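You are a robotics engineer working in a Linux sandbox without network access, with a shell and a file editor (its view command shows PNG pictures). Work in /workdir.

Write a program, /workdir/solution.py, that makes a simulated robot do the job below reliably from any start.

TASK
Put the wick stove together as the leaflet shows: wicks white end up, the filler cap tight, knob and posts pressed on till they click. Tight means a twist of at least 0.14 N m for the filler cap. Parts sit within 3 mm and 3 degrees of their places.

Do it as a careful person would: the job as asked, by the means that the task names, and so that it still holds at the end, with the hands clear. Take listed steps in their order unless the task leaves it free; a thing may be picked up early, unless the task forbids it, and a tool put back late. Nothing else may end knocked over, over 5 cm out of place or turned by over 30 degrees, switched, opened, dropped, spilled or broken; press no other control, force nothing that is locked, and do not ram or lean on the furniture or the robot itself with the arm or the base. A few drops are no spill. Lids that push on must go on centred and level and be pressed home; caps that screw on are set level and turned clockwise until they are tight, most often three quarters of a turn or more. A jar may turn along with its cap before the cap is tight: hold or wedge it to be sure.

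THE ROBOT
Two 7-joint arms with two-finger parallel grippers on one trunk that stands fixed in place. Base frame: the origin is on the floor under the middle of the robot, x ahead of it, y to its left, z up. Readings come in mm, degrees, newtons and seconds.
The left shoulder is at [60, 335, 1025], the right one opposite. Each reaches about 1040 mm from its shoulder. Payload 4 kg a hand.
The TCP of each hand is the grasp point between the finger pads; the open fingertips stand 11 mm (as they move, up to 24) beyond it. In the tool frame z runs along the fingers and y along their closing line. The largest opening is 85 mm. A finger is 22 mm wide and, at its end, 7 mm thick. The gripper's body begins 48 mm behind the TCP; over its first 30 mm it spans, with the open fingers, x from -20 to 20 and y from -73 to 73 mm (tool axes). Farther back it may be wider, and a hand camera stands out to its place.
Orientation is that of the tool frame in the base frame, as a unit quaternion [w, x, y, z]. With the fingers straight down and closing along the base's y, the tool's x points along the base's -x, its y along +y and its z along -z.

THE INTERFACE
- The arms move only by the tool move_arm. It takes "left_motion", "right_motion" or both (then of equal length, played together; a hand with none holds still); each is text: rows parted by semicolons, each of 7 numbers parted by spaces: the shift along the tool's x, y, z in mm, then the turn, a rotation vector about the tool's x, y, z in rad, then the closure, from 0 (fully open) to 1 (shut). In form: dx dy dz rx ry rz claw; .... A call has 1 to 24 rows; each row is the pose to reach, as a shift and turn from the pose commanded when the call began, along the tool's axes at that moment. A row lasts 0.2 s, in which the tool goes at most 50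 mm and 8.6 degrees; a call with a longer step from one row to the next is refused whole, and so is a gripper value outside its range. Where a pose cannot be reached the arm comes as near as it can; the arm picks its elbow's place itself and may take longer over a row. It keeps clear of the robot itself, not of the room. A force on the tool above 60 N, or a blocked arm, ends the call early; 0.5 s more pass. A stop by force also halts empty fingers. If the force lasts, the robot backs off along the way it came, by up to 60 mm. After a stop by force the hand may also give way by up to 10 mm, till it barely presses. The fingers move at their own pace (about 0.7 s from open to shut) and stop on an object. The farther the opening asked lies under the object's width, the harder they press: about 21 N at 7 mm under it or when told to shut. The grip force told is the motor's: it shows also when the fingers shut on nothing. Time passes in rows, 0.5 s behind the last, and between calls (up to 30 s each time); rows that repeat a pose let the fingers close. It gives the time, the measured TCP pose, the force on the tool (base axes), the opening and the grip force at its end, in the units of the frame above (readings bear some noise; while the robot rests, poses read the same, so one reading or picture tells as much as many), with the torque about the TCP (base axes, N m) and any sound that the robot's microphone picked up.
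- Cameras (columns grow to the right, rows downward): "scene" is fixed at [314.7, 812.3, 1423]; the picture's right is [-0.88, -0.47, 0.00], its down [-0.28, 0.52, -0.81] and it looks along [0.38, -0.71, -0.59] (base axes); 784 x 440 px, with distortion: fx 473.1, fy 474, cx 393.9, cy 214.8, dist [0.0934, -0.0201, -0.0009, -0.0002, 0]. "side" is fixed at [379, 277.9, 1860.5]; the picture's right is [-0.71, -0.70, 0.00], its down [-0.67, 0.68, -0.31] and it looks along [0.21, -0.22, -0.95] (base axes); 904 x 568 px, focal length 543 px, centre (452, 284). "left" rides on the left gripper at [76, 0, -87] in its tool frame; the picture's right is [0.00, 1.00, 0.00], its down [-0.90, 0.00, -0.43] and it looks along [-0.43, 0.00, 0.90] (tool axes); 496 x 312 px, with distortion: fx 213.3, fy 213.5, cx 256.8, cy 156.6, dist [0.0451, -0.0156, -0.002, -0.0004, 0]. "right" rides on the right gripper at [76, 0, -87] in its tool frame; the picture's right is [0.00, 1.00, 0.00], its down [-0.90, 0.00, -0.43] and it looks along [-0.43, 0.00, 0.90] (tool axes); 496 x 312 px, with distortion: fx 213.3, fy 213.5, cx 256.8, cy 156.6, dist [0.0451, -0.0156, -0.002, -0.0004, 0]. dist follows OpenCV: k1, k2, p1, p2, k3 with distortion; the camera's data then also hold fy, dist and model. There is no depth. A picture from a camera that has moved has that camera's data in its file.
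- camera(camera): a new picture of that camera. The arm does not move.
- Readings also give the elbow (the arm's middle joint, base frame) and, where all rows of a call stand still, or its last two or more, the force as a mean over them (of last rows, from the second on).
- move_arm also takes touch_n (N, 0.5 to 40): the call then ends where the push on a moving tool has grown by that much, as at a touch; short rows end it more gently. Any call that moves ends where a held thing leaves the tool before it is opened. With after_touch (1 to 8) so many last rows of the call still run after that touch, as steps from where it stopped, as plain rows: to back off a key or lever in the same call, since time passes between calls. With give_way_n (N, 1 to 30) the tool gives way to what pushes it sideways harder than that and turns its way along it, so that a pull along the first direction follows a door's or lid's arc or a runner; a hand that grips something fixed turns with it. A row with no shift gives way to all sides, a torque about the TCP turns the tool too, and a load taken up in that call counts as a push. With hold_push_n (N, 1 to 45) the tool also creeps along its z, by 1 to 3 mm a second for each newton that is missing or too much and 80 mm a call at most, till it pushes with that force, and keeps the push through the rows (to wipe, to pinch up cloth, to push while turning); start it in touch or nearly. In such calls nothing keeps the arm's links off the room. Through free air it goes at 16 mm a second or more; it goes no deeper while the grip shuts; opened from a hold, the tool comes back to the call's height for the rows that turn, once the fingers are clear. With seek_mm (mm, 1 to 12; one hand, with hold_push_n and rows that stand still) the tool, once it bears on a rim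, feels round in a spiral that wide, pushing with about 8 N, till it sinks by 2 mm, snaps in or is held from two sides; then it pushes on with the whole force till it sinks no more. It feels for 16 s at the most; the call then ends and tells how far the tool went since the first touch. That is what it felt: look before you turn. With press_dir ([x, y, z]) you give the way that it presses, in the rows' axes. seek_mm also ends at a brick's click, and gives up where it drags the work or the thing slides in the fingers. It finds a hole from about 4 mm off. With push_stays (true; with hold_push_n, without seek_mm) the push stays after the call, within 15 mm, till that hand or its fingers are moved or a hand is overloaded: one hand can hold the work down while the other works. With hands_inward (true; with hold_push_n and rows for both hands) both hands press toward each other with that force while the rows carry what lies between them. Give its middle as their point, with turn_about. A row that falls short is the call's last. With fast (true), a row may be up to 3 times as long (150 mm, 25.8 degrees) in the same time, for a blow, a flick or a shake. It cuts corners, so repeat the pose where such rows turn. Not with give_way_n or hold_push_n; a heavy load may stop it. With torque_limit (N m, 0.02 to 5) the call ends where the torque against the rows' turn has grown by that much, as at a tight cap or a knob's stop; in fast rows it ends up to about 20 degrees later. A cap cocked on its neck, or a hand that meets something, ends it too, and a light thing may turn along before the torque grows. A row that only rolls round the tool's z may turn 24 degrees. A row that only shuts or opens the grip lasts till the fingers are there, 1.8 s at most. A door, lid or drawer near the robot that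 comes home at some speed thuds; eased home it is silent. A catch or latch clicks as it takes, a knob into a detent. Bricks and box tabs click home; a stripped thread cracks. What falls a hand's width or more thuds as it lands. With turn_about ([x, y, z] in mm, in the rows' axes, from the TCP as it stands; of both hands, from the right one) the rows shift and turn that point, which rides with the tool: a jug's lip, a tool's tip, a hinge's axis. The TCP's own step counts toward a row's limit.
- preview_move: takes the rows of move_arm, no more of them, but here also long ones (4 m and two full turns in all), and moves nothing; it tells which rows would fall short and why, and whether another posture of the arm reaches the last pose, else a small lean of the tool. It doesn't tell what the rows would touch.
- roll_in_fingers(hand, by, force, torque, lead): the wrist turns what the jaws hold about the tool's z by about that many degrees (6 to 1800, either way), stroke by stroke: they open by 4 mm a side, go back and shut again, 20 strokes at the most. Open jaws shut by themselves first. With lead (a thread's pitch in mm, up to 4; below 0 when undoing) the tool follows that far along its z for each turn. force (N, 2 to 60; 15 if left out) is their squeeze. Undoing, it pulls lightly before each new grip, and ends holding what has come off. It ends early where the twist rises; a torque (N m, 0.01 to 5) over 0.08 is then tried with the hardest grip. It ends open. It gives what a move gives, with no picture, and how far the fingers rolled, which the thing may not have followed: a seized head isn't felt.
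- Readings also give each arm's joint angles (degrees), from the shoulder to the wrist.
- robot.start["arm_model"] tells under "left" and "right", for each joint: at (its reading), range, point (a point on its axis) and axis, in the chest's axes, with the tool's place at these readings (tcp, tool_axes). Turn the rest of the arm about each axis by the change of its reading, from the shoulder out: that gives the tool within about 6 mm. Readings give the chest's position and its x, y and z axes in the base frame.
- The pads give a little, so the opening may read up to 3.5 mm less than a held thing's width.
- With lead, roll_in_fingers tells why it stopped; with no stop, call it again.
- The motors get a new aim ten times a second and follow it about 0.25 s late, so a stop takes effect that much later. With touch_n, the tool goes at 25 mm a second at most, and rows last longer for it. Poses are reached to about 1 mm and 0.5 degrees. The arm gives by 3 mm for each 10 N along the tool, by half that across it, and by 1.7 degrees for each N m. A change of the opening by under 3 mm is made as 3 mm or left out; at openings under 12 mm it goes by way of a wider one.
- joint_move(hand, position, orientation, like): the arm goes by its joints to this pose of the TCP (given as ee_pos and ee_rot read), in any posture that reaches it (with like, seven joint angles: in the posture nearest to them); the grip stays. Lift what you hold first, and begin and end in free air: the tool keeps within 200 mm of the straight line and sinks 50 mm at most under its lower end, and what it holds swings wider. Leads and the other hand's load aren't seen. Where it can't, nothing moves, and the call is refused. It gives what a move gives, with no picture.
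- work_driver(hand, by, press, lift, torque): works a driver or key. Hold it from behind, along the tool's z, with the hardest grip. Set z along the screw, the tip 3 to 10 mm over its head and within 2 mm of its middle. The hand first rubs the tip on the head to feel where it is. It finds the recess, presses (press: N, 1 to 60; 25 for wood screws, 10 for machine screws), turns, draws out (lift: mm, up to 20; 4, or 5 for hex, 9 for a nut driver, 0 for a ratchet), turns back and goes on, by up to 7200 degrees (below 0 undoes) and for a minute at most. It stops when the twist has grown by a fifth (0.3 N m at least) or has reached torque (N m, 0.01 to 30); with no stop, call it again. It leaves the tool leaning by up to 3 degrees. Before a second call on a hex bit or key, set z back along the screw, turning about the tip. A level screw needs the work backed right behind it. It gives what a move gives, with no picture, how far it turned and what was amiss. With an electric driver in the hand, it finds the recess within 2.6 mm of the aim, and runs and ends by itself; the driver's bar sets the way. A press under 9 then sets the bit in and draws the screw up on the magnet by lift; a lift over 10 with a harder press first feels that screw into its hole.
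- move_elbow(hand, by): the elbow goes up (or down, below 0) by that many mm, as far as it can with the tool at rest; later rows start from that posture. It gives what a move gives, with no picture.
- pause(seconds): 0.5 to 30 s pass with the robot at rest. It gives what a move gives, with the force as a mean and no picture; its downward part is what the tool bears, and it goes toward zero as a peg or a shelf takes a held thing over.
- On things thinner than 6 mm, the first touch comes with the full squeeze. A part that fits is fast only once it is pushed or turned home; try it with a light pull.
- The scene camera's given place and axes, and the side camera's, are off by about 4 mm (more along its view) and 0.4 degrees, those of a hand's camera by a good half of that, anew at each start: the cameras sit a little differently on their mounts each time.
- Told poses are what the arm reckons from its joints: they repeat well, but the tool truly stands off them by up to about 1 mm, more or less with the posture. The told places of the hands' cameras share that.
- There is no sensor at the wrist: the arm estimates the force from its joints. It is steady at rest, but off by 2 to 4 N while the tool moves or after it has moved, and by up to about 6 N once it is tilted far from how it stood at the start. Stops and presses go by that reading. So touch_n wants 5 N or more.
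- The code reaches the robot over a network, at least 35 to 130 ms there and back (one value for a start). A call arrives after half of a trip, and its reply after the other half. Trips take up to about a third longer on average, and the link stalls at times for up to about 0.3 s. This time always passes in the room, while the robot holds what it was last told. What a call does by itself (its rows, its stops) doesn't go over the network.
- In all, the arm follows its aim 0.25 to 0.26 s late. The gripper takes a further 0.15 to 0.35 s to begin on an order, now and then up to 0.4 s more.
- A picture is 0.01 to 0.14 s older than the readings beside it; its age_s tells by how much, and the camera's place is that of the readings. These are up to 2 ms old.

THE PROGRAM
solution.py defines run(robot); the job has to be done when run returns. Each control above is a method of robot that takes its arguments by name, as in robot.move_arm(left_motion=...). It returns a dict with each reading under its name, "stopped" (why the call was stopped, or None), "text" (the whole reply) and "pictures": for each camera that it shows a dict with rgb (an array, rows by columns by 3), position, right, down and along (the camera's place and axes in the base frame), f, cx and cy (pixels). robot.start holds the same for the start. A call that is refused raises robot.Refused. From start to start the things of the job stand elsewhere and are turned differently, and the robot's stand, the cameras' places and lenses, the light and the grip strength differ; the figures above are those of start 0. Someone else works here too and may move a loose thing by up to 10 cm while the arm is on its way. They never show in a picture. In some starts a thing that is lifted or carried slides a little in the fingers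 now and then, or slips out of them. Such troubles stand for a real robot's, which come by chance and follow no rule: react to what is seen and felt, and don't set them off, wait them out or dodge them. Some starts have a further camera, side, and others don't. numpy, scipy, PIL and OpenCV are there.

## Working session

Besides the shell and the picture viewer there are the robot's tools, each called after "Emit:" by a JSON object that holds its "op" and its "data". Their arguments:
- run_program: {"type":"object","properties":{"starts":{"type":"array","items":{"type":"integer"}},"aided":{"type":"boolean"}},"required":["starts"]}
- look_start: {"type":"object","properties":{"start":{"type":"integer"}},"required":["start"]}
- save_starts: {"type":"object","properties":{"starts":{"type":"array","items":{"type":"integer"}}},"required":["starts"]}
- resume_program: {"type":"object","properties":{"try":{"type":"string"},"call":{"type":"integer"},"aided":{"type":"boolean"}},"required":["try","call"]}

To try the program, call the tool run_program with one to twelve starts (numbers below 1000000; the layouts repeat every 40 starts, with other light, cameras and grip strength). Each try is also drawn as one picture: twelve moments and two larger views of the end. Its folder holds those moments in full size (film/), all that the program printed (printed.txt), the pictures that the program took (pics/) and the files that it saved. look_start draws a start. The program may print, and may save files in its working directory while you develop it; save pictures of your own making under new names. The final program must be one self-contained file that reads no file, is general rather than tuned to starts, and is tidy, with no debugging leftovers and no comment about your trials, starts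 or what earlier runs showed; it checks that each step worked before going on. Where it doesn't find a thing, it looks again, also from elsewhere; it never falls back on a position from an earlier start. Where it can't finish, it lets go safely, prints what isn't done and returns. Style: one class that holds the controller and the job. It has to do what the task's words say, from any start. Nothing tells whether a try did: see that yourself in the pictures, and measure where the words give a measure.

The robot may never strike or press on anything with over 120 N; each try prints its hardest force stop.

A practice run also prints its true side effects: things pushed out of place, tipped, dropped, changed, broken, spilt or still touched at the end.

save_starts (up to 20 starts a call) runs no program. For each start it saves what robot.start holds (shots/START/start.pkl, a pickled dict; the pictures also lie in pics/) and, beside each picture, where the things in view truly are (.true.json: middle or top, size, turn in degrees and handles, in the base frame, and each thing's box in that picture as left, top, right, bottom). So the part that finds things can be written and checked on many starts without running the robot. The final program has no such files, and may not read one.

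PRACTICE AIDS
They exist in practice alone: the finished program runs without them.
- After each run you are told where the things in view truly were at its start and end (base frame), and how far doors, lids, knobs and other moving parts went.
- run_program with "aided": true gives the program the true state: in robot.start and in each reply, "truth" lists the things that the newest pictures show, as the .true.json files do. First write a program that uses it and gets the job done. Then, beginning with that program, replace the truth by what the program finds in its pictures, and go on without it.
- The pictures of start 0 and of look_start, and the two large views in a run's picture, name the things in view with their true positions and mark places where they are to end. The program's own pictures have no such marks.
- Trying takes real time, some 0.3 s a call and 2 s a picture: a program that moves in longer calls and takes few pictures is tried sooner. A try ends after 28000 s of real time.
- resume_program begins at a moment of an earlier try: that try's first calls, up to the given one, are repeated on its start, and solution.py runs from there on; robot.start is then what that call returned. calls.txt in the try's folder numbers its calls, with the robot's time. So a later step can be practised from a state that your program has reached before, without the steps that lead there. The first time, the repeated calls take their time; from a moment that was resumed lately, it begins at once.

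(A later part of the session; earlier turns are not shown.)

Emit:
{"op": "run_program", "data": {"starts": [121,123,125,130,132,136,140,146], "aided": true}}

```text
start 121: the program ran to its end; ended at 3622 s after 1477 calls; force stops 0; side effects: st inner was dropped, not set down; st shield was dropped, not set down; st spreader was dropped, not set down; st trivet was dropped, not set down; picture: runs/029_start121/film.png
truly, at the start (base frame, mm): stove wick middle [434.0, 270.0, 774.0], turned -90.0 degrees; stove wick middle [434.0, 234.0, 774.0], turned -90.0 degrees; stove wick middle [434.0, 198.0, 774.0], turned -90.0 degrees; stove wick middle [434.0, 162.0, 774.0], turned -90.0 degrees; stove wick middle [474.0, 270.0, 774.0], turned -90.0 degrees; stove wick middle [474.0, 234.0, 774.0], turned -90.0 degrees; stove wick middle [474.0, 198.0, 774.0], turned -90.0 degrees; stove wick middle [474.0, 162.0, 774.0], turned -90.0 degrees; inner chimney middle [446.0, -44.0, 784.0], turned 94.0 degrees; outer chimney middle [621.0, -219.0, 787.0], turned 115.0 degrees; heat shield middle [649.0, -398.0, 794.0], turned 12.0 degrees; flame spreader middle [492.0, -446.0, 755.0], turned 140.0 degrees; pan support middle [668.0, 243.0, 752.0], turned 111.0 degrees; filler cap middle [404.0, 408.0, 750.0], turned -47.0 degrees; wick knob middle [456.0, 52.0, 750.0], turned -168.0 degrees; support post middle [554.0, -330.0, 824.0], turned -90.0 degrees
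truly, at the end (base frame, mm): stove wick middle [434.0, 270.0, 774.0], turned -90.0 degrees; stove wick middle [434.0, 234.0, 774.0], turned -90.0 degrees; stove wick middle [434.0, 198.0, 774.0], turned -90.0 degrees; stove wick middle [629.0, 15.0, 836.0], turned -175.0 degrees; stove wick middle [474.0, 270.0, 774.0], turned -90.0 degrees; stove wick middle [474.0, 234.0, 774.0], turned -90.0 degrees; stove wick middle [600.0, 15.0, 836.0], turned 35.0 degrees; stove wick middle [650.0, -5.0, 836.0], turned 146.0 degrees; inner chimney middle [614.0, -20.0, 891.0], turned 129.0 degrees; outer chimney middle [613.0, -20.0, 894.0], turned -158.0 degrees; heat shield middle [614.0, -20.0, 901.0], turned 29.0 degrees; flame spreader middle [615.0, -19.0, 940.0], turned 39.0 degrees; pan support middle [615.0, -20.0, 969.0], turned 30.0 degrees; filler cap middle [566.0, 63.0, 834.0], turned 158.0 degrees; wick knob middle [566.0, -103.0, 839.0], turned 121.0 degrees; support post middle [659.0, -98.0, 887.0], turned 58.0 degrees
knob: it slipped out of the fingers.
filler cap: it slipped out of the fingers.
wick: it slipped out of the fingers.
wick: there is no way to take it.
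wick: it slipped out of the fingers.
wick: it slipped out of the fingers.
inner chimney: it slipped out of the fingers.
flame spreader: it slipped out of the fingers.
outer chimney: it slipped out of the fingers.
heat shield: it slipped out of the fingers.
post: it slipped out of the fingers.
post: it slipped out of the fingers.
post: it slipped out of the fingers.
post: it doesn't go onto its seat.
post: it doesn't go onto its seat.
post: it can't be seen on its seat.
pan support: it slipped out of the fingers.
The stove is put together.

start 123: the program ran to its end; ended at 3109 s after 1234 calls; force stops 3, the hardest at 60 N; side effects: none; picture: runs/029_start123/film.png
truly, at the start (base frame, mm): stove wick middle [484.0, 270.0, 774.0], turned -90.0 degrees; stove wick middle [484.0, 234.0, 774.0], turned -90.0 degrees; stove wick middle [484.0, 198.0, 774.0], turned -90.0 degrees; stove wick middle [484.0, 162.0, 774.0], turned -90.0 degrees; stove wick middle [524.0, 270.0, 774.0], turned -90.0 degrees; stove wick middle [524.0, 234.0, 774.0], turned -90.0 degrees; stove wick middle [524.0, 198.0, 774.0], turned -90.0 degrees; stove wick middle [524.0, 162.0, 774.0], turned -90.0 degrees; inner chimney middle [568.0, -479.0, 778.0], turned -125.0 degrees; outer chimney middle [778.0, -278.0, 787.0], turned -9.0 degrees; heat shield middle [702.0, -435.0, 794.0], turned 79.0 degrees; flame spreader middle [487.0, -68.0, 755.0], turned -153.0 degrees; pan support middle [707.0, 331.0, 752.0], turned 134.0 degrees; filler cap middle [524.0, 363.0, 750.0], turned -51.0 degrees; wick knob middle [501.0, 23.0, 750.0], turned 11.0 degrees; support post middle [604.0, -330.0, 824.0], turned -90.0 degrees
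truly, at the end (base frame, mm): stove wick middle [484.0, 270.0, 774.0], turned -90.0 degrees; stove wick middle [484.0, 234.0, 774.0], turned -90.0 degrees; stove wick middle [484.0, 198.0, 774.0], turned -90.0 degrees; stove wick middle [650.0, 15.0, 836.0], turned 41.0 degrees; stove wick middle [524.0, 270.0, 774.0], turned -90.0 degrees; stove wick middle [524.0, 234.0, 774.0], turned -90.0 degrees; stove wick middle [678.0, 16.0, 836.0], turned -52.0 degrees; stove wick middle [699.0, -5.0, 836.0], turned -143.0 degrees; inner chimney middle [665.0, -20.0, 891.0], turned -46.0 degrees; outer chimney middle [664.0, -20.0, 894.0], turned 6.0 degrees; heat shield middle [663.0, -21.0, 901.0], turned 131.0 degrees; flame spreader middle [665.0, -21.0, 940.0], turned 135.0 degrees; pan support middle [670.0, 267.0, 752.0], turned 133.0 degrees; filler cap middle [616.0, 63.0, 834.0], turned -93.0 degrees; wick knob middle [162.0, -100.0, 59.0], turned -111.0 degrees; support post middle [709.0, -98.0, 887.0], turned 156.0 degrees
knob: it slipped out of the fingers.
knob: it isn't where it seemed to be.
knob: it isn't where it seemed to be.
knob: it isn't where it seemed to be.
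knob: it isn't where it seemed to be.
knob: it isn't where it seemed to be.
GAVE UP knob
filler cap: it slipped out of the fingers.
wick: it slipped out of the fingers.
wick: it slipped out of the fingers.
wick: it slipped out of the fingers.
inner chimney: it slipped out of the fingers.
flame spreader: it slipped out of the fingers.
outer chimney: it slipped out of the fingers.
post: it slipped out of the fingers.
post: it slipped out of the fingers.
post: it slipped out of the fingers.
post: it doesn't go onto its seat.
post: the arm didn't get there.
post: row 1 steps farther than a row can; nothing moved.
post: the arm didn't get there.
post: the arm didn't get there.
GAVE UP post
The stove is put together.

start 125: the program ran to its end; ended at 2859 s after 1104 calls; force stops 0; side effects: none; picture: runs/029_start125/film.png
truly, at the start (base frame, mm): stove wick middle [434.0, 420.0, 774.0], turned -90.0 degrees; stove wick middle [434.0, 384.0, 774.0], turned -90.0 degrees; stove wick middle [434.0, 348.0, 774.0], turned -90.0 degrees; stove wick middle [434.0, 312.0, 774.0], turned -90.0 degrees; stove wick middle [474.0, 420.0, 774.0], turned -90.0 degrees; stove wick middle [474.0, 384.0, 774.0], turned -90.0 degrees; stove wick middle [474.0, 348.0, 774.0], turned -90.0 degrees; stove wick middle [474.0, 312.0, 774.0], turned -90.0 degrees; inner chimney middle [516.0, -48.0, 784.0], turned -6.0 degrees; outer chimney middle [708.0, -76.0, 787.0], turned -17.0 degrees; heat shield middle [669.0, -215.0, 794.0], turned -90.0 degrees; flame spreader middle [424.0, -178.0, 755.0], turned -95.0 degrees; pan support middle [646.0, 488.0, 752.0], turned 143.0 degrees; filler cap middle [445.0, 467.0, 750.0], turned -84.0 degrees; wick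 knob middle [427.0, -310.0, 743.0], turned -176.0 degrees; support post middle [554.0, -180.0, 824.0], turned -90.0 degrees
truly, at the end (base frame, mm): stove wick middle [434.0, 420.0, 774.0], turned -90.0 degrees; stove wick middle [434.0, 384.0, 774.0], turned -90.0 degrees; stove wick middle [434.0, 348.0, 774.0], turned -90.0 degrees; stove wick middle [629.0, 166.0, 836.0], turned 159.0 degrees; stove wick middle [474.0, 420.0, 774.0], turned -90.0 degrees; stove wick middle [474.0, 384.0, 774.0], turned -90.0 degrees; stove wick middle [600.0, 165.0, 836.0], turned 7.0 degrees; stove wick middle [650.0, 144.0, 836.0], turned -106.0 degrees; inner chimney middle [615.0, 130.0, 891.0], turned -40.0 degrees; outer chimney middle [615.0, 130.0, 894.0], turned -43.0 degrees; heat shield middle [615.0, 130.0, 901.0], turned -131.0 degrees; flame spreader middle [616.0, 130.0, 940.0], turned 172.0 degrees; pan support middle [615.0, 130.0, 969.0], turned 30.0 degrees; filler cap middle [567.0, 213.0, 834.0], turned 132.0 degrees; wick knob middle [415.0, -227.0, 750.0], turned -171.0 degrees; support post middle [660.0, 208.0, 887.0], turned -168.0 degrees
knob: it slipped out of the fingers.
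knob: the arm didn't get there.
knob: row 1 steps farther than a row can; nothing moved.
knob: the arm didn't get there.
knob: the arm didn't get there.
knob: the arm didn't get there.
GAVE UP knob
filler cap: it slipped out of the fingers.
wick: it slipped out of the fingers.
wick: it slipped out of the fingers.
wick: it slipped out of the fingers.
inner chimney: it slipped out of the fingers.
flame spreader: it slipped out of the fingers.
outer chimney: it slipped out of the fingers.
post: it slipped out of the fingers.
post: it slipped out of the fingers.
post: it is no longer in its place.
post: it slipped out of the fingers.
pan support: it slipped out of the fingers.
The stove is put together.

start 130: the program ran to its end; ended at 3421 s after 1430 calls; force stops 0; side effects: st post1 on the floor; picture: runs/029_start130/film.png
truly, at the start (base frame, mm): stove wick middle [384.0, 270.0, 774.0], turned -90.0 degrees; stove wick middle [384.0, 234.0, 774.0], turned -90.0 degrees; stove wick middle [384.0, 198.0, 774.0], turned -90.0 degrees; stove wick middle [384.0, 162.0, 774.0], turned -90.0 degrees; stove wick middle [424.0, 270.0, 774.0], turned -90.0 degrees; stove wick middle [424.0, 234.0, 774.0], turned -90.0 degrees; stove wick middle [424.0, 198.0, 774.0], turned -90.0 degrees; stove wick middle [424.0, 162.0, 774.0], turned -90.0 degrees; inner chimney middle [450.0, -434.0, 784.0], turned 175.0 degrees; outer chimney middle [657.0, -214.0, 787.0], turned -1.0 degrees; heat shield middle [595.0, -422.0, 794.0], turned 98.0 degrees; flame spreader middle [431.0, -292.0, 755.0], turned -54.0 degrees; pan support middle [615.0, 261.0, 752.0], turned -15.0 degrees; filler cap middle [443.0, 391.0, 750.0], turned 43.0 degrees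; wick knob middle [558.0, -224.0, 750.0], turned -92.0 degrees; support post middle [504.0, -330.0, 824.0], turned -90.0 degrees
truly, at the end (base frame, mm): stove wick middle [384.0, 270.0, 774.0], turned -90.0 degrees; stove wick middle [384.0, 234.0, 774.0], turned -90.0 degrees; stove wick middle [384.0, 198.0, 774.0], turned -90.0 degrees; stove wick middle [583.0, 24.0, 836.0], turned -115.0 degrees; stove wick middle [424.0, 270.0, 774.0], turned -90.0 degrees; stove wick middle [424.0, 234.0, 774.0], turned -90.0 degrees; stove wick middle [554.0, 26.0, 836.0], turned 128.0 degrees; stove wick middle [602.0, 2.0, 836.0], turned -160.0 degrees; inner chimney middle [566.0, -10.0, 891.0], turned -132.0 degrees; outer chimney middle [566.0, -10.0, 894.0], turned 24.0 degrees; heat shield middle [567.0, -10.0, 901.0], turned -83.0 degrees; flame spreader middle [566.0, -10.0, 940.0], turned -19.0 degrees; pan support middle [615.0, 261.0, 752.0], turned -15.0 degrees; filler cap middle [525.0, 77.0, 834.0], turned -30.0 degrees; wick knob middle [512.0, -89.0, 839.0], turned -40.0 degrees; support post middle [786.0, -169.0, 736.0], turned 171.0 degrees
knob: it slipped out of the fingers.
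filler cap: it slipped out of the fingers.
wick: it slipped out of the fingers.
wick: it slipped out of the fingers.
wick: it slipped out of the fingers.
inner chimney: it slipped out of the fingers.
flame spreader: it slipped out of the fingers.
post: it slipped out of the fingers.
post: it doesn't click.
post: it doesn't click.
post: it slipped out of the fingers.
post: it doesn't go onto its seat.
post: it can't be seen on its seat.
GAVE UP post
post: it slipped out of the fingers.
post: the arm didn't get there.
post: it doesn't click.
post: it doesn't click.
post: the arm didn't get there.
post: it can't be seen on its seat.
GAVE UP post
post: it can't be seen on its seat.
post: it can't be seen on its seat.
post: the fingers missed it.
post: the fingers missed it.
post: the fingers missed it.
post: it is no longer in its place.
GAVE UP post
The stove is put together.

start 132: the program ran to its end; ended at 2983 s after 1216 calls; force stops 0; side effects: none; picture: runs/029_start132/film.png
truly, at the start (base frame, mm): stove wick middle [534.0, 420.0, 774.0], turned -90.0 degrees; stove wick middle [534.0, 384.0, 774.0], turned -90.0 degrees; stove wick middle [534.0, 348.0, 774.0], turned -90.0 degrees; stove wick middle [534.0, 312.0, 774.0], turned -90.0 degrees; stove wick middle [574.0, 420.0, 774.0], turned -90.0 degrees; stove wick middle [574.0, 384.0, 774.0], turned -90.0 degrees; stove wick middle [574.0, 348.0, 774.0], turned -90.0 degrees; stove wick middle [574.0, 312.0, 774.0], turned -90.0 degrees; inner chimney middle [498.0, 80.0, 784.0], turned -161.0 degrees; outer chimney middle [845.0, -90.0, 787.0], turned 115.0 degrees; heat shield middle [752.0, -329.0, 791.0], turned 84.0 degrees; flame spreader middle [582.0, -247.0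, 755.0], turned 87.0 degrees; pan support middle [758.0, 477.0, 752.0], turned 108.0 degrees; filler cap middle [514.0, 555.0, 750.0], turned -147.0 degrees; wick knob middle [517.0, 201.0, 750.0], turned -176.0 degrees; support post middle [654.0, -180.0, 824.0], turned -90.0 degrees
truly, at the end (base frame, mm): stove wick middle [534.0, 420.0, 774.0], turned -90.0 degrees; stove wick middle [534.0, 384.0, 774.0], turned -90.0 degrees; stove wick middle [534.0, 348.0, 774.0], turned -90.0 degrees; stove wick middle [730.0, 165.0, 836.0], turned 137.0 degrees; stove wick middle [574.0, 420.0, 774.0], turned -90.0 degrees; stove wick middle [574.0, 384.0, 774.0], turned -90.0 degrees; stove wick middle [700.0, 165.0, 836.0], turned -158.0 degrees; stove wick middle [750.0, 144.0, 836.0], turned -6.0 degrees; inner chimney middle [715.0, 130.0, 891.0], turned 148.0 degrees; outer chimney middle [715.0, 130.0, 894.0], turned 128.0 degrees; heat shield middle [716.0, 130.0, 901.0], turned 171.0 degrees; flame spreader middle [716.0, 129.0, 940.0], turned 20.0 degrees; pan support middle [758.0, 477.0, 752.0], turned 108.0 degrees; filler cap middle [667.0, 213.0, 834.0], turned 168.0 degrees; wick knob middle [667.0, 47.0, 839.0], turned 152.0 degrees; support post middle [760.0, 52.0, 887.0], turned -93.0 degrees
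knob: it slipped out of the fingers.
filler cap: it slipped out of the fingers.
wick: it slipped out of the fingers.
wick: it slipped out of the fingers.
wick: it slipped out of the fingers.
inner chimney: it slipped out of the fingers.
flame spreader: it slipped out of the fingers.
heat shield: it slipped out of the fingers.
post: it slipped out of the fingers.
post: it slipped out of the fingers.
post: it slipped out of the fingers.
post: it doesn't go onto its seat.
post: it doesn't go onto its seat.
post: it slipped out of the fingers.
post: the fingers missed it.
post: the fingers missed it.
GAVE UP post
The stove is put together.

start 136: the program ran to its end; ended at 2722 s after 1062 calls; force stops 0; side effects: st post0 on the floor; picture: runs/029_start136/film.png
truly, at the start (base frame, mm): stove wick middle [484.0, 320.0, 774.0], turned -90.0 degrees; stove wick middle [484.0, 284.0, 774.0], turned -90.0 degrees; stove wick middle [484.0, 248.0, 774.0], turned -90.0 degrees; stove wick middle [484.0, 212.0, 774.0], turned -90.0 degrees; stove wick middle [524.0, 320.0, 774.0], turned -90.0 degrees; stove wick middle [524.0, 284.0, 774.0], turned -90.0 degrees; stove wick middle [524.0, 248.0, 774.0], turned -90.0 degrees; stove wick middle [524.0, 212.0, 774.0], turned -90.0 degrees; inner chimney middle [444.0, -49.0, 784.0], turned -66.0 degrees; outer chimney middle [606.0, -175.0, 787.0], turned 73.0 degrees; heat shield middle [719.0, -315.0, 794.0], turned -90.0 degrees; flame spreader middle [451.0, -274.0, 755.0], turned -147.0 degrees; pan support middle [708.0, 337.0, 752.0], turned 1.0 degrees; filler cap middle [511.0, 442.0, 750.0], turned -166.0 degrees; wick knob middle [441.0, -186.0, 750.0], turned -169.0 degrees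; support post middle [604.0, -280.0, 824.0], turned -90.0 degrees
truly, at the end (base frame, mm): stove wick middle [484.0, 320.0, 774.0], turned -90.0 degrees; stove wick middle [484.0, 284.0, 774.0], turned -90.0 degrees; stove wick middle [484.0, 248.0, 774.0], turned -90.0 degrees; stove wick middle [524.0, 320.0, 774.0], turned -90.0 degrees; stove wick middle [524.0, 284.0, 774.0], turned -90.0 degrees; stove wick middle [699.0, 45.0, 836.0], turned -154.0 degrees; inner chimney middle [665.0, 30.0, 891.0], turned -130.0 degrees; outer chimney middle [664.0, 30.0, 894.0], turned 52.0 degrees; heat shield middle [665.0, 30.0, 901.0], turned -105.0 degrees; flame spreader middle [665.0, 30.0, 940.0], turned -51.0 degrees; pan support middle [708.0, 337.0, 752.0], turned 1.0 degrees; filler cap middle [616.0, 113.0, 834.0], turned -176.0 degrees; wick knob middle [616.0, -53.0, 839.0], turned -98.0 degrees; support post middle [-130.0, 113.0, 6.0], turned 143.0 degrees; support post middle [709.0, 108.0, 887.0], turned 37.0 degrees; support post middle [709.0, -48.0, 887.0], turned -47.0 degrees
knob: it slipped out of the fingers.
filler cap: it slipped out of the fingers.
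wick: it slipped out of the fingers.
wick: it slipped out of the fingers.
wick: it slipped out of the fingers.
inner chimney: it slipped out of the fingers.
flame spreader: it slipped out of the fingers.
outer chimney: it slipped out of the fingers.
post: it slipped out of the fingers.
post: it isn't where it seemed to be.
post: it is no longer in its place.
post: it slipped out of the fingers.
post: it is no longer in its place.
post: it slipped out of the fingers.
post: it slipped out of the fingers.
post: it is no longer in its place.
post: it is no longer in its place.
post: it is no longer in its place.
post: the fingers missed it.
post: it is no longer in its place.
GAVE UP post
The stove is put together.

start 140: the program ran to its end; ended at 3154 s after 1242 calls; force stops 0; side effects: none; picture: runs/029_start140/film.png
truly, at the start (base frame, mm): stove wick middle [484.0, 370.0, 774.0], turned -90.0 degrees; stove wick middle [484.0, 334.0, 774.0], turned -90.0 degrees; stove wick middle [484.0, 298.0, 774.0], turned -90.0 degrees; stove wick middle [484.0, 262.0, 774.0], turned -90.0 degrees; stove wick middle [524.0, 370.0, 774.0], turned -90.0 degrees; stove wick middle [524.0, 334.0, 774.0], turned -90.0 degrees; stove wick middle [524.0, 298.0, 774.0], turned -90.0 degrees; stove wick middle [524.0, 262.0, 774.0], turned -90.0 degrees; inner chimney middle [466.0, -98.0, 784.0], turned -79.0 degrees; outer chimney middle [766.0, -124.0, 787.0], turned -2.0 degrees; heat shield middle [719.0, -265.0, 794.0], turned -90.0 degrees; flame spreader middle [445.0, -274.0, 755.0], turned 29.0 degrees; pan support middle [669.0, 363.0, 752.0], turned 16.0 degrees; filler cap middle [476.0, 493.0, 750.0], turned -146.0 degrees; wick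 knob middle [528.0, -317.0, 750.0], turned 55.0 degrees; support post middle [604.0, -230.0, 824.0], turned -90.0 degrees
truly, at the end (base frame, mm): stove wick middle [484.0, 370.0, 774.0], turned -90.0 degrees; stove wick middle [484.0, 334.0, 774.0], turned -90.0 degrees; stove wick middle [484.0, 298.0, 774.0], turned -90.0 degrees; stove wick middle [524.0, 370.0, 774.0], turned -90.0 degrees; stove wick middle [524.0, 334.0, 774.0], turned -90.0 degrees; inner chimney middle [664.0, 80.0, 891.0], turned -88.0 degrees; outer chimney middle [663.0, 81.0, 894.0], turned 15.0 degrees; heat shield middle [664.0, 80.0, 901.0], turned -137.0 degrees; flame spreader middle [663.0, 79.0, 940.0], turned 98.0 degrees; pan support middle [669.0, 363.0, 752.0], turned 16.0 degrees; filler cap middle [615.0, 163.0, 834.0], turned 164.0 degrees; wick knob middle [616.0, -3.0, 839.0], turned 180.0 degrees; support post middle [1020.0, -263.0, 736.0], turned 153.0 degrees; support post middle [709.0, 2.0, 887.0], turned 79.0 degrees; support post middle [574.0, 80.0, 887.0], turned -62.0 degrees; dish brush middle [50.0, -598.0, 930.0], turned 180.0 degrees
knob: it slipped out of the fingers.
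filler cap: it slipped out of the fingers.
wick: it slipped out of the fingers.
wick: it slipped out of the fingers.
wick: it slipped out of the fingers.
wick: it slipped out of the fingers.
inner chimney: it slipped out of the fingers.
flame spreader: it slipped out of the fingers.
outer chimney: it slipped out of the fingers.
outer chimney: it sits askew.
heat shield: it slipped out of the fingers.
post: it slipped out of the fingers.
post: it isn't where it seemed to be.
post: it isn't where it seemed to be.
post: it slipped out of the fingers.
post: the hand met something on its way.
post: it can't be seen on its seat.
GAVE UP post
post: it slipped out of the fingers.
post: it is no longer in its place.
post: it can't be seen on its seat.
The stove is put together.

start 146: the program ran to its end; ended at 2890 s after 1136 calls; force stops 0; side effects: st post1 on the floor; picture: runs/029_start146/film.png
truly, at the start (base frame, mm): stove wick middle [434.0, 320.0, 774.0], turned -90.0 degrees; stove wick middle [434.0, 284.0, 774.0], turned -90.0 degrees; stove wick middle [434.0, 248.0, 774.0], turned -90.0 degrees; stove wick middle [434.0, 212.0, 774.0], turned -90.0 degrees; stove wick middle [474.0, 320.0, 774.0], turned -90.0 degrees; stove wick middle [474.0, 284.0, 774.0], turned -90.0 degrees; stove wick middle [474.0, 248.0, 774.0], turned -90.0 degrees; stove wick middle [474.0, 212.0, 774.0], turned -90.0 degrees; inner chimney middle [423.0, -286.0, 784.0], turned 169.0 degrees; outer chimney middle [684.0, -170.0, 787.0], turned -90.0 degrees; heat shield middle [669.0, -315.0, 794.0], turned -90.0 degrees; flame spreader middle [403.0, -73.0, 755.0], turned -54.0 degrees; pan support middle [629.0, 305.0, 752.0], turned -90.0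 degrees; filler cap middle [434.0, 447.0, 750.0], turned -72.0 degrees; wick knob middle [532.0, -206.0, 750.0], turned 76.0 degrees; support post middle [554.0, -280.0, 824.0], turned -90.0 degrees
truly, at the end (base frame, mm): stove wick middle [434.0, 320.0, 774.0], turned -90.0 degrees; stove wick middle [434.0, 284.0, 774.0], turned -90.0 degrees; stove wick middle [434.0, 248.0, 774.0], turned -90.0 degrees; stove wick middle [626.0, 63.0, 836.0], turned 148.0 degrees; stove wick middle [474.0, 320.0, 774.0], turned -90.0 degrees; stove wick middle [474.0, 284.0, 774.0], turned -90.0 degrees; stove wick middle [597.0, 64.0, 836.0], turned -62.0 degrees; stove wick middle [646.0, 42.0, 836.0], turned -81.0 degrees; inner chimney middle [610.0, 29.0, 891.0], turned 142.0 degrees; outer chimney middle [610.0, 28.0, 894.0], turned -50.0 degrees; heat shield middle [610.0, 28.0, 901.0], turned -2.0 degrees; flame spreader middle [610.0, 28.0, 940.0], turned -15.0 degrees; pan support middle [629.0, 305.0, 752.0], turned -90.0 degrees; filler cap middle [565.0, 113.0, 834.0], turned -91.0 degrees; wick knob middle [559.0, -53.0, 839.0], turned 128.0 degrees; support post middle [532.0, 16.0, 884.0], turned 130.0 degrees
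knob: it slipped out of the fingers.
filler cap: it slipped out of the fingers.
wick: it slipped out of the fingers.
wick: it slipped out of the fingers.
wick: it slipped out of the fingers.
inner chimney: it slipped out of the fingers.
flame spreader: it slipped out of the fingers.
outer chimney: it slipped out of the fingers.
heat shield: it slipped out of the fingers.
post: it slipped out of the fingers.
post: it slipped out of the fingers.
post: the arm didn't get there.
post: the arm didn't get there.
post: it slipped out of the fingers.
post: it can't be seen on its seat.
post: it is no longer in its place.
post: it is no longer in its place.
post: it is no longer in its place.
post: it is no longer in its place.
post: it is no longer in its place.
GAVE UP post
The stove is put together.
```

```bash
cd /workdir && grep -n -A22 "DROP knob" runs/029_start125/log.txt | cut -c1-230; grep -n -B3 -A12 "TROUBLE.*didn't get there" runs/029_start125/moves.txt | cut -c1-330 | head -70
```

```text
6:53/15 DROP knob [-196.8 -371.3  153.6]
7-53/15 TROUBLE bring>insert>travel it slipped out of the fingers {'ev': 0.22, 's': 0.51}
8-89/27  locate knob [-199.3 -357.9    8.6] T180 {'ev': 0.22, 's': 0.68} err[-0.  -0.5  1.6] T180/180 cpu46
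9-89/27  plan_fitting knob none
10-89/27   plan_aside left c11.8 o42 pitch120 at[14.3  0.  -9.5] to[ -66. -514.    1.] drop4 cpu19
11-93/27    ! ['left hand out of reach, approached as far as the arm can: row 23 (row 23: the arm would meet the other arm; short by 18.0 mm and 4.0 degrees)']
12-93/27 TROUBLE bring>lay_aside>pick>travel the arm didn't get there {'ev': 0.22, 's': 0.68}
13-110/31  locate knob [-199.1 -357.6    8.7] T180 {'ev': 0.22, 's': 0.73} err[ 0.2 -0.1  1.6] T180/180 cpu7
14-110/31  plan_fitting knob none
15-110/31   plan_aside left c12.4 o35 pitch120 at[-14.3   0.   -9.5] to[ -66. -514.    1.] drop4 cpu20
16-114/31    ! ['left hand out of reach, approached as far as the arm can: row 23 (row 23: the arm would meet the other arm; short by 12.0 mm and 3.0 degrees)']
17-115/31 REFUSED move_arm row 1 steps farther than a row can; nothing moved
18-149/43  locate knob [-199.4 -357.9    8.5] T180 {'ev': 0.22, 's': 0.67} err[-0.2 -0.4  1.5] T180/180 cpu42
19-149/43  plan_fitting knob none
20-149/43   plan_aside left c11.8 o42 pitch120 at[-14.3   0.   -9.5] to[ -66. -514.    1.] drop4 cpu20
21-153/43    ! ['left hand out of reach, approached as far as the arm can: row 22 (row 22: the arm would meet the other arm; short by 19.0 mm and 4.0 degrees)']
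22-153/43 TROUBLE bring>lay_aside>pick>travel the arm didn't get there {'ev': 0.22, 's': 0.67}
23-168/47  locate knob [-199.  -357.7    8.6] T180 {'ev': 0.22, 's': 0.75} err[ 0.2 -0.2  1.6] T180/180 cpu8
24-168/47  plan_fitting knob none
25-168/47   plan_aside left c11.9 o42 pitch120 at[12.4 -7.1 -9.5] to[ -66. -514.    1.] drop4 cpu24
26-170/47    ! ['left hand out of reach, approached as far as the arm can: row 16 (row 16: the arm would meet the other arm; short by 3.0 mm and 6.0 degrees)']
27-171/47    ! ['left hand out of reach, approached as far as the arm can: row 1 (row 1: the arm would meet the other arm; short by 18.0 mm and 2.0 degrees)']
28-171/47 TROUBLE bring>lay_aside>pick>travel the arm didn't get there {'ev': 0.22, 's': 0.75}
75-92 t278.3 joint r n1  p[380.3, -480.3, 1079.7] F[-0.5, 2.2, -1.1] w85.1 f0.0 J[-19, 6, 7, 94, 0, 80, 26] 
76-93 t283.8 move_ l n24  p[362.0, -196.1, 938.5] F[-4.2, 3.4, 1.5] w42.2 f0.0 J[69, 59, -34, 66, 77, 99, 40] ['left hand out of reach, approached as far as the arm can: row 23 (row 23: the arm would meet the other arm; short by 18.0 mm and 4.0 degrees)']
77-#    ! ['left hand out of reach, approached as far as the arm can: row 23 (row 23: the arm would meet the other arm; short by 18.0 mm and 4.0 degrees)']
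78:# TROUBLE bring>lay_aside>pick>travel the arm didn't get there {'ev': 0.22, 's': 0.68}
79-94 t286.4 move_ l n8  p[392.4, -207.4, 908.2] F[-3.2, 2.8, 0.1] w85.1 f0.1 J[44, 52, -50, 72, 62, 74, 21] 
80-95 t290.1 move_ l n5 {'touch_n': 10} p[391.1, -208.0, 833.2] F[-0.5, -0.2, 2.2] w85.1 f0.1 J[46, 57, -46, 76, 66, 66, 15] 
81-97 t292.0 move_ l n4  p[390.8, -207.7, 907.3] F[-1.9, -1.2, 0.4] w85.1 f0.0 J[45, 52, -49, 72, 62, 74, 21] 
82-98 t296.8 move_ l n21  p[401.7, -200.3, 905.2] F[-2.2, 0.7, 1.2] w85.1 f0.1 J[27, 48, -43, 77, 20, 48, -82] 
83-99 t300.4 move_ l n5 {'touch_n': 10} p[401.0, -200.3, 834.6] F[-2.4, 0.0, 3.8] w85.1 f0.1 J[28, 53, -40, 81, 22, 39, -82] 
84-101 t302.2 move_ l n4  p[400.8, -200.6, 907.1] F[-1.0, 0.5, 0.0] w85.1 f0.0 J[27, 48, -43, 77, 20, 49, -82] 
85-102 t305.4 move_ l n13  p[377.4, -224.8, 904.3] F[-1.0, 1.6, 0.0] w85.1 f0.0 J[58, 59, -36, 48, 49, 89, -25] 
86-103 t309.1 move_ l n5 {'touch_n': 10} p[378.9, -224.7, 832.6] F[-1.1, -0.2, 1.9] w85.1 f0.2 J[56, 63, -36, 53, 51, 81, -30] 
87-105 t311.0 move_ l n4  p[378.4, -225.4, 905.2] F[-0.2, 0.2, 0.3] w85.1 f0.1 J[57, 59, -36, 48, 49, 88, -25] 
88-106 t316.0 move_ l n22  p[377.3, 480.7, 1079.8] F[-2.3, 2.1, 1.0] w85.1 f0.1 J[-41, 6, -17, 94, 2, 80, 24] 
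89-107 t317.8 joint l n1  p[380.3, 479.8, 1079.9] F[-1.2, -0.5, 0.1] w85.1 f0.2 J[-23, 6, 3, 94, 0, 80, 25] 
90-108 t321.6 move_ r n16  p[415.2, -231.0, 891.4] F[-2.0, 1.5, 1.2] w85.1 f0.1 J[7, 23, -22, 113, 24, 50, 62] 
--
128-152 t479.7 joint r n1  p[380.1, -480.1, 1080.3] F[-1.4, 0.8, 0.3] w85.1 f0.1 J[-23, 6, 2, 94, 0, 80, 26] 
129-153 t485.2 move_ l n24  p[370.5, -200.3, 940.2] F[-1.5, 2.7, 0.5] w41.9 f0.1 J[71, 63, -33, 55, 76, 104, 42] ['left hand out of reach, approached as far as the arm can: row 22 (row 22: the arm would meet the other arm; short by 19.0 mm and 4.0 degrees)']
130-#    ! ['left hand out of reach, approached as far as the arm can: row 22 (row 22: the arm would meet the other arm; short by 19.0 mm and 4.0 degrees)']
131:# TROUBLE bring>lay_aside>pick>travel the arm didn't get there {'ev': 0.22, 's': 0.67}
132-154 t488.6 move_ l n12  p[380.8, -214.4, 905.0] F[0.3, 1.5, 0.5] w85.1 f0.1 J[52, 55, -42, 60, 54, 81, -17] 
133-155 t492.3 move_ l n5 {'touch_n': 10} p[380.7, -215.1, 832.0] F[-2.5, 2.1, 0.9] w85.1 f0.0 J[52, 60, -40, 65, 57, 74, -22] 
134-157 t494.2 move_ l n4  p[380.7, -215.2, 905.8] F[0.1, 1.1, 0.8] w85.1 f0.1 J[52, 55, -43, 60, 55, 82, -18] 
135-158 t497.0 move_ l n11  p[403.5, -192.5, 904.4] F[-2.5, 1.1, 4.1] w85.1 f0.0 J[24, 52, -51, 74, 28, 55, -56] 
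136-159 t500.7 move_ l n5 {'touch_n': 10} p[402.5, -193.1, 832.7] F[-2.4, 2.2, 2.6] w85.1 f0.1 J[25, 57, -48, 78, 32, 46, -56] 
137-161 t502.5 move_ l n4  p[402.6, -193.0, 905.0] F[-2.1, 2.3, -0.3] w85.1 f0.0 J[24, 52, -50, 74, 27, 55, -55] 
138-162 t506.7 move_ l n18  p[397.6, -202.1, 906.0] F[-2.5, 0.1, -1.0] w85.1 f0.1 J[38, 52, -56, 78, 66, 68, 33] 
139-163 t510.3 move_ l n5 {'touch_n': 10} p[398.0, -201.8, 834.6] F[-2.7, 2.5, 2.5] w85.1 f0.0 J[39, 57, -52, 83, 73, 62, 25] 
140-165 t512.3 move_ l n4  p[398.6, -201.1, 906.8] F[-1.8, 1.3, 1.3] w85.1 f0.0 J[38, 52, -56, 79, 67, 68, 32] 
141-166 t515.7 move_ l n14  p[400.3, -213.0, 890.3] F[0.5, 0.2, 1.5] w85.1 f0.1 J[42, 60, -48, 50, 41, 82, -32] 
142-167 t518.6 move_ l n4 {'touch_n': 10} p[400.7, -212.7, 837.9] F[0.2, 1.2, 2.4] w85.1 f0.1 J[42, 63, -46, 54, 41, 77, -33] 
143-#  locate knob [-199.  -357.7    8.6] T180 {'ev': 0.22, 's': 0.75} err[ 0.2 -0.2  1.6] T180/180 cpu8
--
148-#    ! ['left hand out of reach, approached as far as the arm can: row 16 (row 16: the arm would meet the other arm; short by 3.0 mm and 6.0 degrees)']
149-171 t554.4 move_ l n8 {'touch_n': 10} p[371.0, -245.3, 927.3] F[-1.7, 1.8, 1.2] w42.2 f0.2 J[74, 68, -32, 40, 77, 104, 49] ['left hand out of reach, approached as far as the arm can: row 1 (row 1: the arm would meet the other arm; short by 18.0 mm and 2.0 degrees)']
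150-#    ! ['left hand out of reach, approached as far as the arm can: row 1 (row 1: the arm would meet the other arm; short by 18.0 mm and 2.0 degrees)']
151:# TROUBLE bring>lay_aside>pick>travel the arm didn't get there {'ev': 0.22, 's': 0.75}
152-172 t556.9 move_ l n7  p[398.1, -201.9, 906.2] F[-3.8, 2.3, 1.0] w85.1 f0.0 J[39, 51, -52, 78, 64, 66, 34] 
153-173 t560.5 move_ l n5 {'touch_n': 10} p[397.0, -202.5, 834.6] F[-3.0, 1.9, 3.4] w85.1 f0.1 J[40, 56, -49, 83, 70, 60, 27] 
154-175 t562.5 move_ l n4  p[397.2, -202.9, 907.0] F[-0.8, 0.9, 1.3] w85.1 f0.0 J[39, 50, -52, 78, 64, 66, 34] 
155-176 t566.7 move_ l n18  p[403.2, -192.9, 904.5] F[-2.0, 1.5, -0.1] w85.1 f0.0 J[26, 50, -47, 74, 24, 54, -53] 
156-177 t570.3 move_ l n5 {'touch_n': 10} p[403.2, -193.3, 832.4] F[-1.2, 0.3, 2.0] w85.1 f0.0 J[27, 56, -44, 78, 27, 45, -54] 
157-179 t572.2 move_ l n4  p[402.3, -193.0, 904.8] F[-2.6, 0.0, 1.4] w85.1 f0.0 J[26, 50, -46, 74, 23, 54, -52] 
158-180 t575.0 move_ l n11  p[381.3, -216.2, 904.8] F[-1.9, 3.8, 0.3] w85.1 f0.0 J[54, 55, -38, 59, 51, 81, -16] 
159-181 t578.6 move_ l n5 {'touch_n': 10} p[380.8, -215.3, 832.2] F[-1.8, 2.6, 3.6] w85.1 f0.1 J[53, 59, -37, 64, 54, 73, -21] 
160-183 t580.5 move_ l n4  p[380.8, -215.1, 905.9] F[-2.2, -0.1, 1.1] w85.1 f0.0 J[53, 54, -40, 60, 52, 80, -17] 
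161-184 t584.7 move_ l n18  p[389.5, -210.7, 905.9] F[-0.2, 0.4, 2.7] w85.1 f0.1 J[40, 40, -28, 84, 21, 38, -120] 
162-185 t588.3 move_ l n5 {'touch_n': 10} p[389.4, -210.1, 834.2] F[-3.0, 2.6, 2.1] w85.1 f0.0 J[42, 46, -23, 89, 23, 28, -121] 
163-#  locate knob [-198.9 -357.4    8.5] T180 {'ev': 0.22, 's': 0.78} err[0.3 0.1 1.5] T180/180 cpu8
--
169-#    ! ['left hand out of reach, approached as far as the arm can: row 3 (row 3: the arm would meet the other arm; short by 1.0 mm and 7.0 degrees)']
170-190 t625.7 move_ l n8 {'touch_n': 10} p[367.8, -238.8, 926.5] F[-3.3, 3.1, 0.6] w42.2 f0.1 J[73, 60, -26, 57, 72, 92, 28] ['left hand out of reach, approached as far as the arm can: row 1 (row 1: the arm would meet the other arm; short by 19.0 mm and 4.0 degrees)']
171-#    ! ['left hand out of reach, approached as far as the arm can: row 1 (row 1: the arm would meet the other arm; short by 19.0 mm and 4.0 degrees)']
172:# TROUBLE bring>lay_aside>pick>travel the arm didn't get there {'ev': 0.22, 's': 0.78}
173-# GAVE UP knob
174-191 t631.1 move_ l n22  p[444.6, 469.5, 891.4] F[-2.5, 1.5, 0.8] w85.1 f0.1 J[-30, 32, -19, 97, 14, 63, 6] 
175-192 t633.7 move_ l n4 {'touch_n': 10} p[443.1, 469.6, 846.2] F[0.2, 0.6, 3.4] w85.1 f0.1 J[-29, 36, -17, 100, 15, 56, 5] 
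176-194 t635.3 move_ l n3  p[442.7, 469.3, 890.8] F[-1.3, 1.2, -0.9] w85.1 f0.0 J[-30, 32, -18, 98, 13, 63, 7] 
177-195 t639.5 move_ l n18  p[447.4, 466.0, 890.6] F[-2.2, 0.9, 1.9] w85.1 f0.1 J[-22, 24, 6, 109, -17, 48, -81] 
178-196 t642.0 move_ l n4 {'touch_n': 10} p[447.3, 465.8, 846.0] F[-2.2, 2.7, 2.5] w85.1 f0.0 J[-25, 29, 4, 111, -18, 41, -78] 
179-198 t643.6 move_ l n3  p[447.9, 466.3, 892.0] F[-2.4, 1.8, 1.8] w85.1 f0.0 J[-23, 24, 5, 108, -17, 49, -81] 
180-199 t649.0 move_ l n24  p[445.6, 471.7, 893.0] F[-1.0, 1.4, -0.1] w85.1 f0.0 J[-34, 27, -27, 106, 24, 52, 40] 
181-200 t650.5 move_ l n5  p[444.1, 472.5, 891.6] F[-0.1, 0.1, 0.6] w85.1 f0.0 J[-37, 29, -34, 107, 32, 55, 61] 
182-201 t653.1 move_ l n4 {'touch_n': 10} p[445.4, 473.4, 845.9] F[-1.9, -1.2, 2.9] w85.1 f0.1 J[-34, 34, -31, 110, 36, 48, 56] 
183-203 t654.7 move_ l n3  p[444.8, 473.1, 890.9] F[-0.9, -0.5, -0.6] w85.1 f0.0 J[-37, 29, -34, 107, 32, 54, 61] 
184-204 t659.3 move_ l n20  p[444.9, 466.1, 891.5] F[-1.5, 1.4, -0.5] w85.1 f0.1 J[-28, 29, -6, 99, -4, 60, -35] 
```

```bash
cd /workdir && cat src/c_robot.py; for s in 123 130 146; do echo == $s; grep -n "out of reach\|REFUSED\|force" runs/029_start$s/log.txt | cut -c1-260; done
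```

```text
# ------------------------------------------------------------------ the robot

HANDS = ("left", "right")
OPEN = 85.0
UPPER_ARM, FOREARM, WRIST = 420.8, 314.3, 310.0
CAMERA = shift(75.7, 0, -87) @ turn(y=-25.5) @ turn(z=90)      # nominal, in the tool frame


def fingertip(opening):
    """How far the fingertips stand beyond the TCP."""
    return np.sqrt(57.49 ** 2 - (opening / 2 - 5.7) ** 2) - 33.3


@lru_cache(maxsize=None)
def hand_model(opening):
    """The hand's solids, and points on it with the room that each one needs."""
    h, tip = opening / 2, fingertip(opening)
    fingers, bulk = [], []
    for s in (-1, 1):
        fingers += [box((-11, 11), (s * h, s * (h + 7)), (tip - 8, tip)),
                    box((-11, 11), (s * h, s * (h + 13)), (tip - 38, tip - 6))]
        bulk += [box((-18, 18), (s * (h + 2), s * (h + 32)), (tip - 55, tip - 38)),
                 box((-16, 16), (s * (2 + 0.4 * h), s * (58 + 0.4 * h)), (-90, tip - 55))]
    bulk += [box((-20, 20), (-40, 40), (-100, -48)), box((20, 100), (-15, 15), (-115, -83)),
             box((-56, -30), (-20, 20), (-118, -82)), box((35, 82), (-47, 47), (-166, -138))]
    wrist = grid([0], [0], span(-WRIST, -135, 20))
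    groups = [(skin(s, 4.5), 0) for s in fingers] + [(skin(s, 13), 4) for s in bulk] + [(wrist, 54)]
    return Record(fingers=fingers + bulk[:4], points=np.concatenate([p for p, _ in groups]),
                  room=np.concatenate([np.full(len(p), room) for p, room in groups]))


def arm_posture(shoulder, tools):
    """Wrist and elbow of the arm with its elbow up, for tool poses."""
    wrist = tools[..., :3, 3] - WRIST * tools[..., :3, 2]
    length = norm(wrist - shoulder, axis=-1, keepdims=True)
    out = (wrist - shoulder) / length
    along = (UPPER_ARM ** 2 - FOREARM ** 2 + length ** 2) / (2 * length)
    rise = np.sqrt(np.maximum(UPPER_ARM ** 2 - along ** 2, 0))
    return wrist, shoulder + along * out + rise * unit(UP - out * out[..., 2:])


def strain(shoulder, tools, beyond=np.inf):
    """How awkward tool poses are for the arm: 0 is easy, `beyond` or more is out of reach."""
    wrist, elbow = arm_posture(shoulder, tools)
    length, pointing = norm(wrist - shoulder, axis=-1), tools[..., :3, 2]
    bend = angle(wrist - elbow, pointing)
    roll = angle(np.cross(pointing, wrist - elbow), tools[..., :3, 1])
    cost = 0
    for value, easy, limit in ((length, 640, 722), (length, 400, 310), (bend, 92, 112), (bend, 45, 18),
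                               (roll, 80, 140), (angle(pointing, -UP), 20, 62)):
        excess = np.maximum((value - easy) / (limit - easy), 0)
        cost = cost + np.where(excess > 1, beyond * np.maximum(excess, 1) ** 4, excess ** 2)
    return cost
== 123
202:1178/321    ! ['stops so far: 1, the hardest at 60 N', 'stopped in row 18 (right hand): the force on the tool passed its limit at 60 N (the readings are from after the stop)']
224:1206/331 REFUSED move_arm row 1 steps farther than a row can; nothing moved
226:1207/331    ! ['stops so far: 2, the hardest at 60 N', 'stopped in row 3 (right hand): the force on the tool passed its limit at 60 N (the readings are from after the stop)']
245:1232/341    ! ['stops so far: 3, the hardest at 60 N', 'stopped in row 21 (right hand): the force on the tool passed its limit at 60 N (the readings are from after the stop)']
== 130
== 146
184:858/233    ! ['right hand out of reach, approached as far as the arm can: row 9 (row 9: joint 4 at its end (1 is at the shoulder); short by 16.0 mm and 0.0 degrees)', 'heard: pop', 'stops so far: 3']
```

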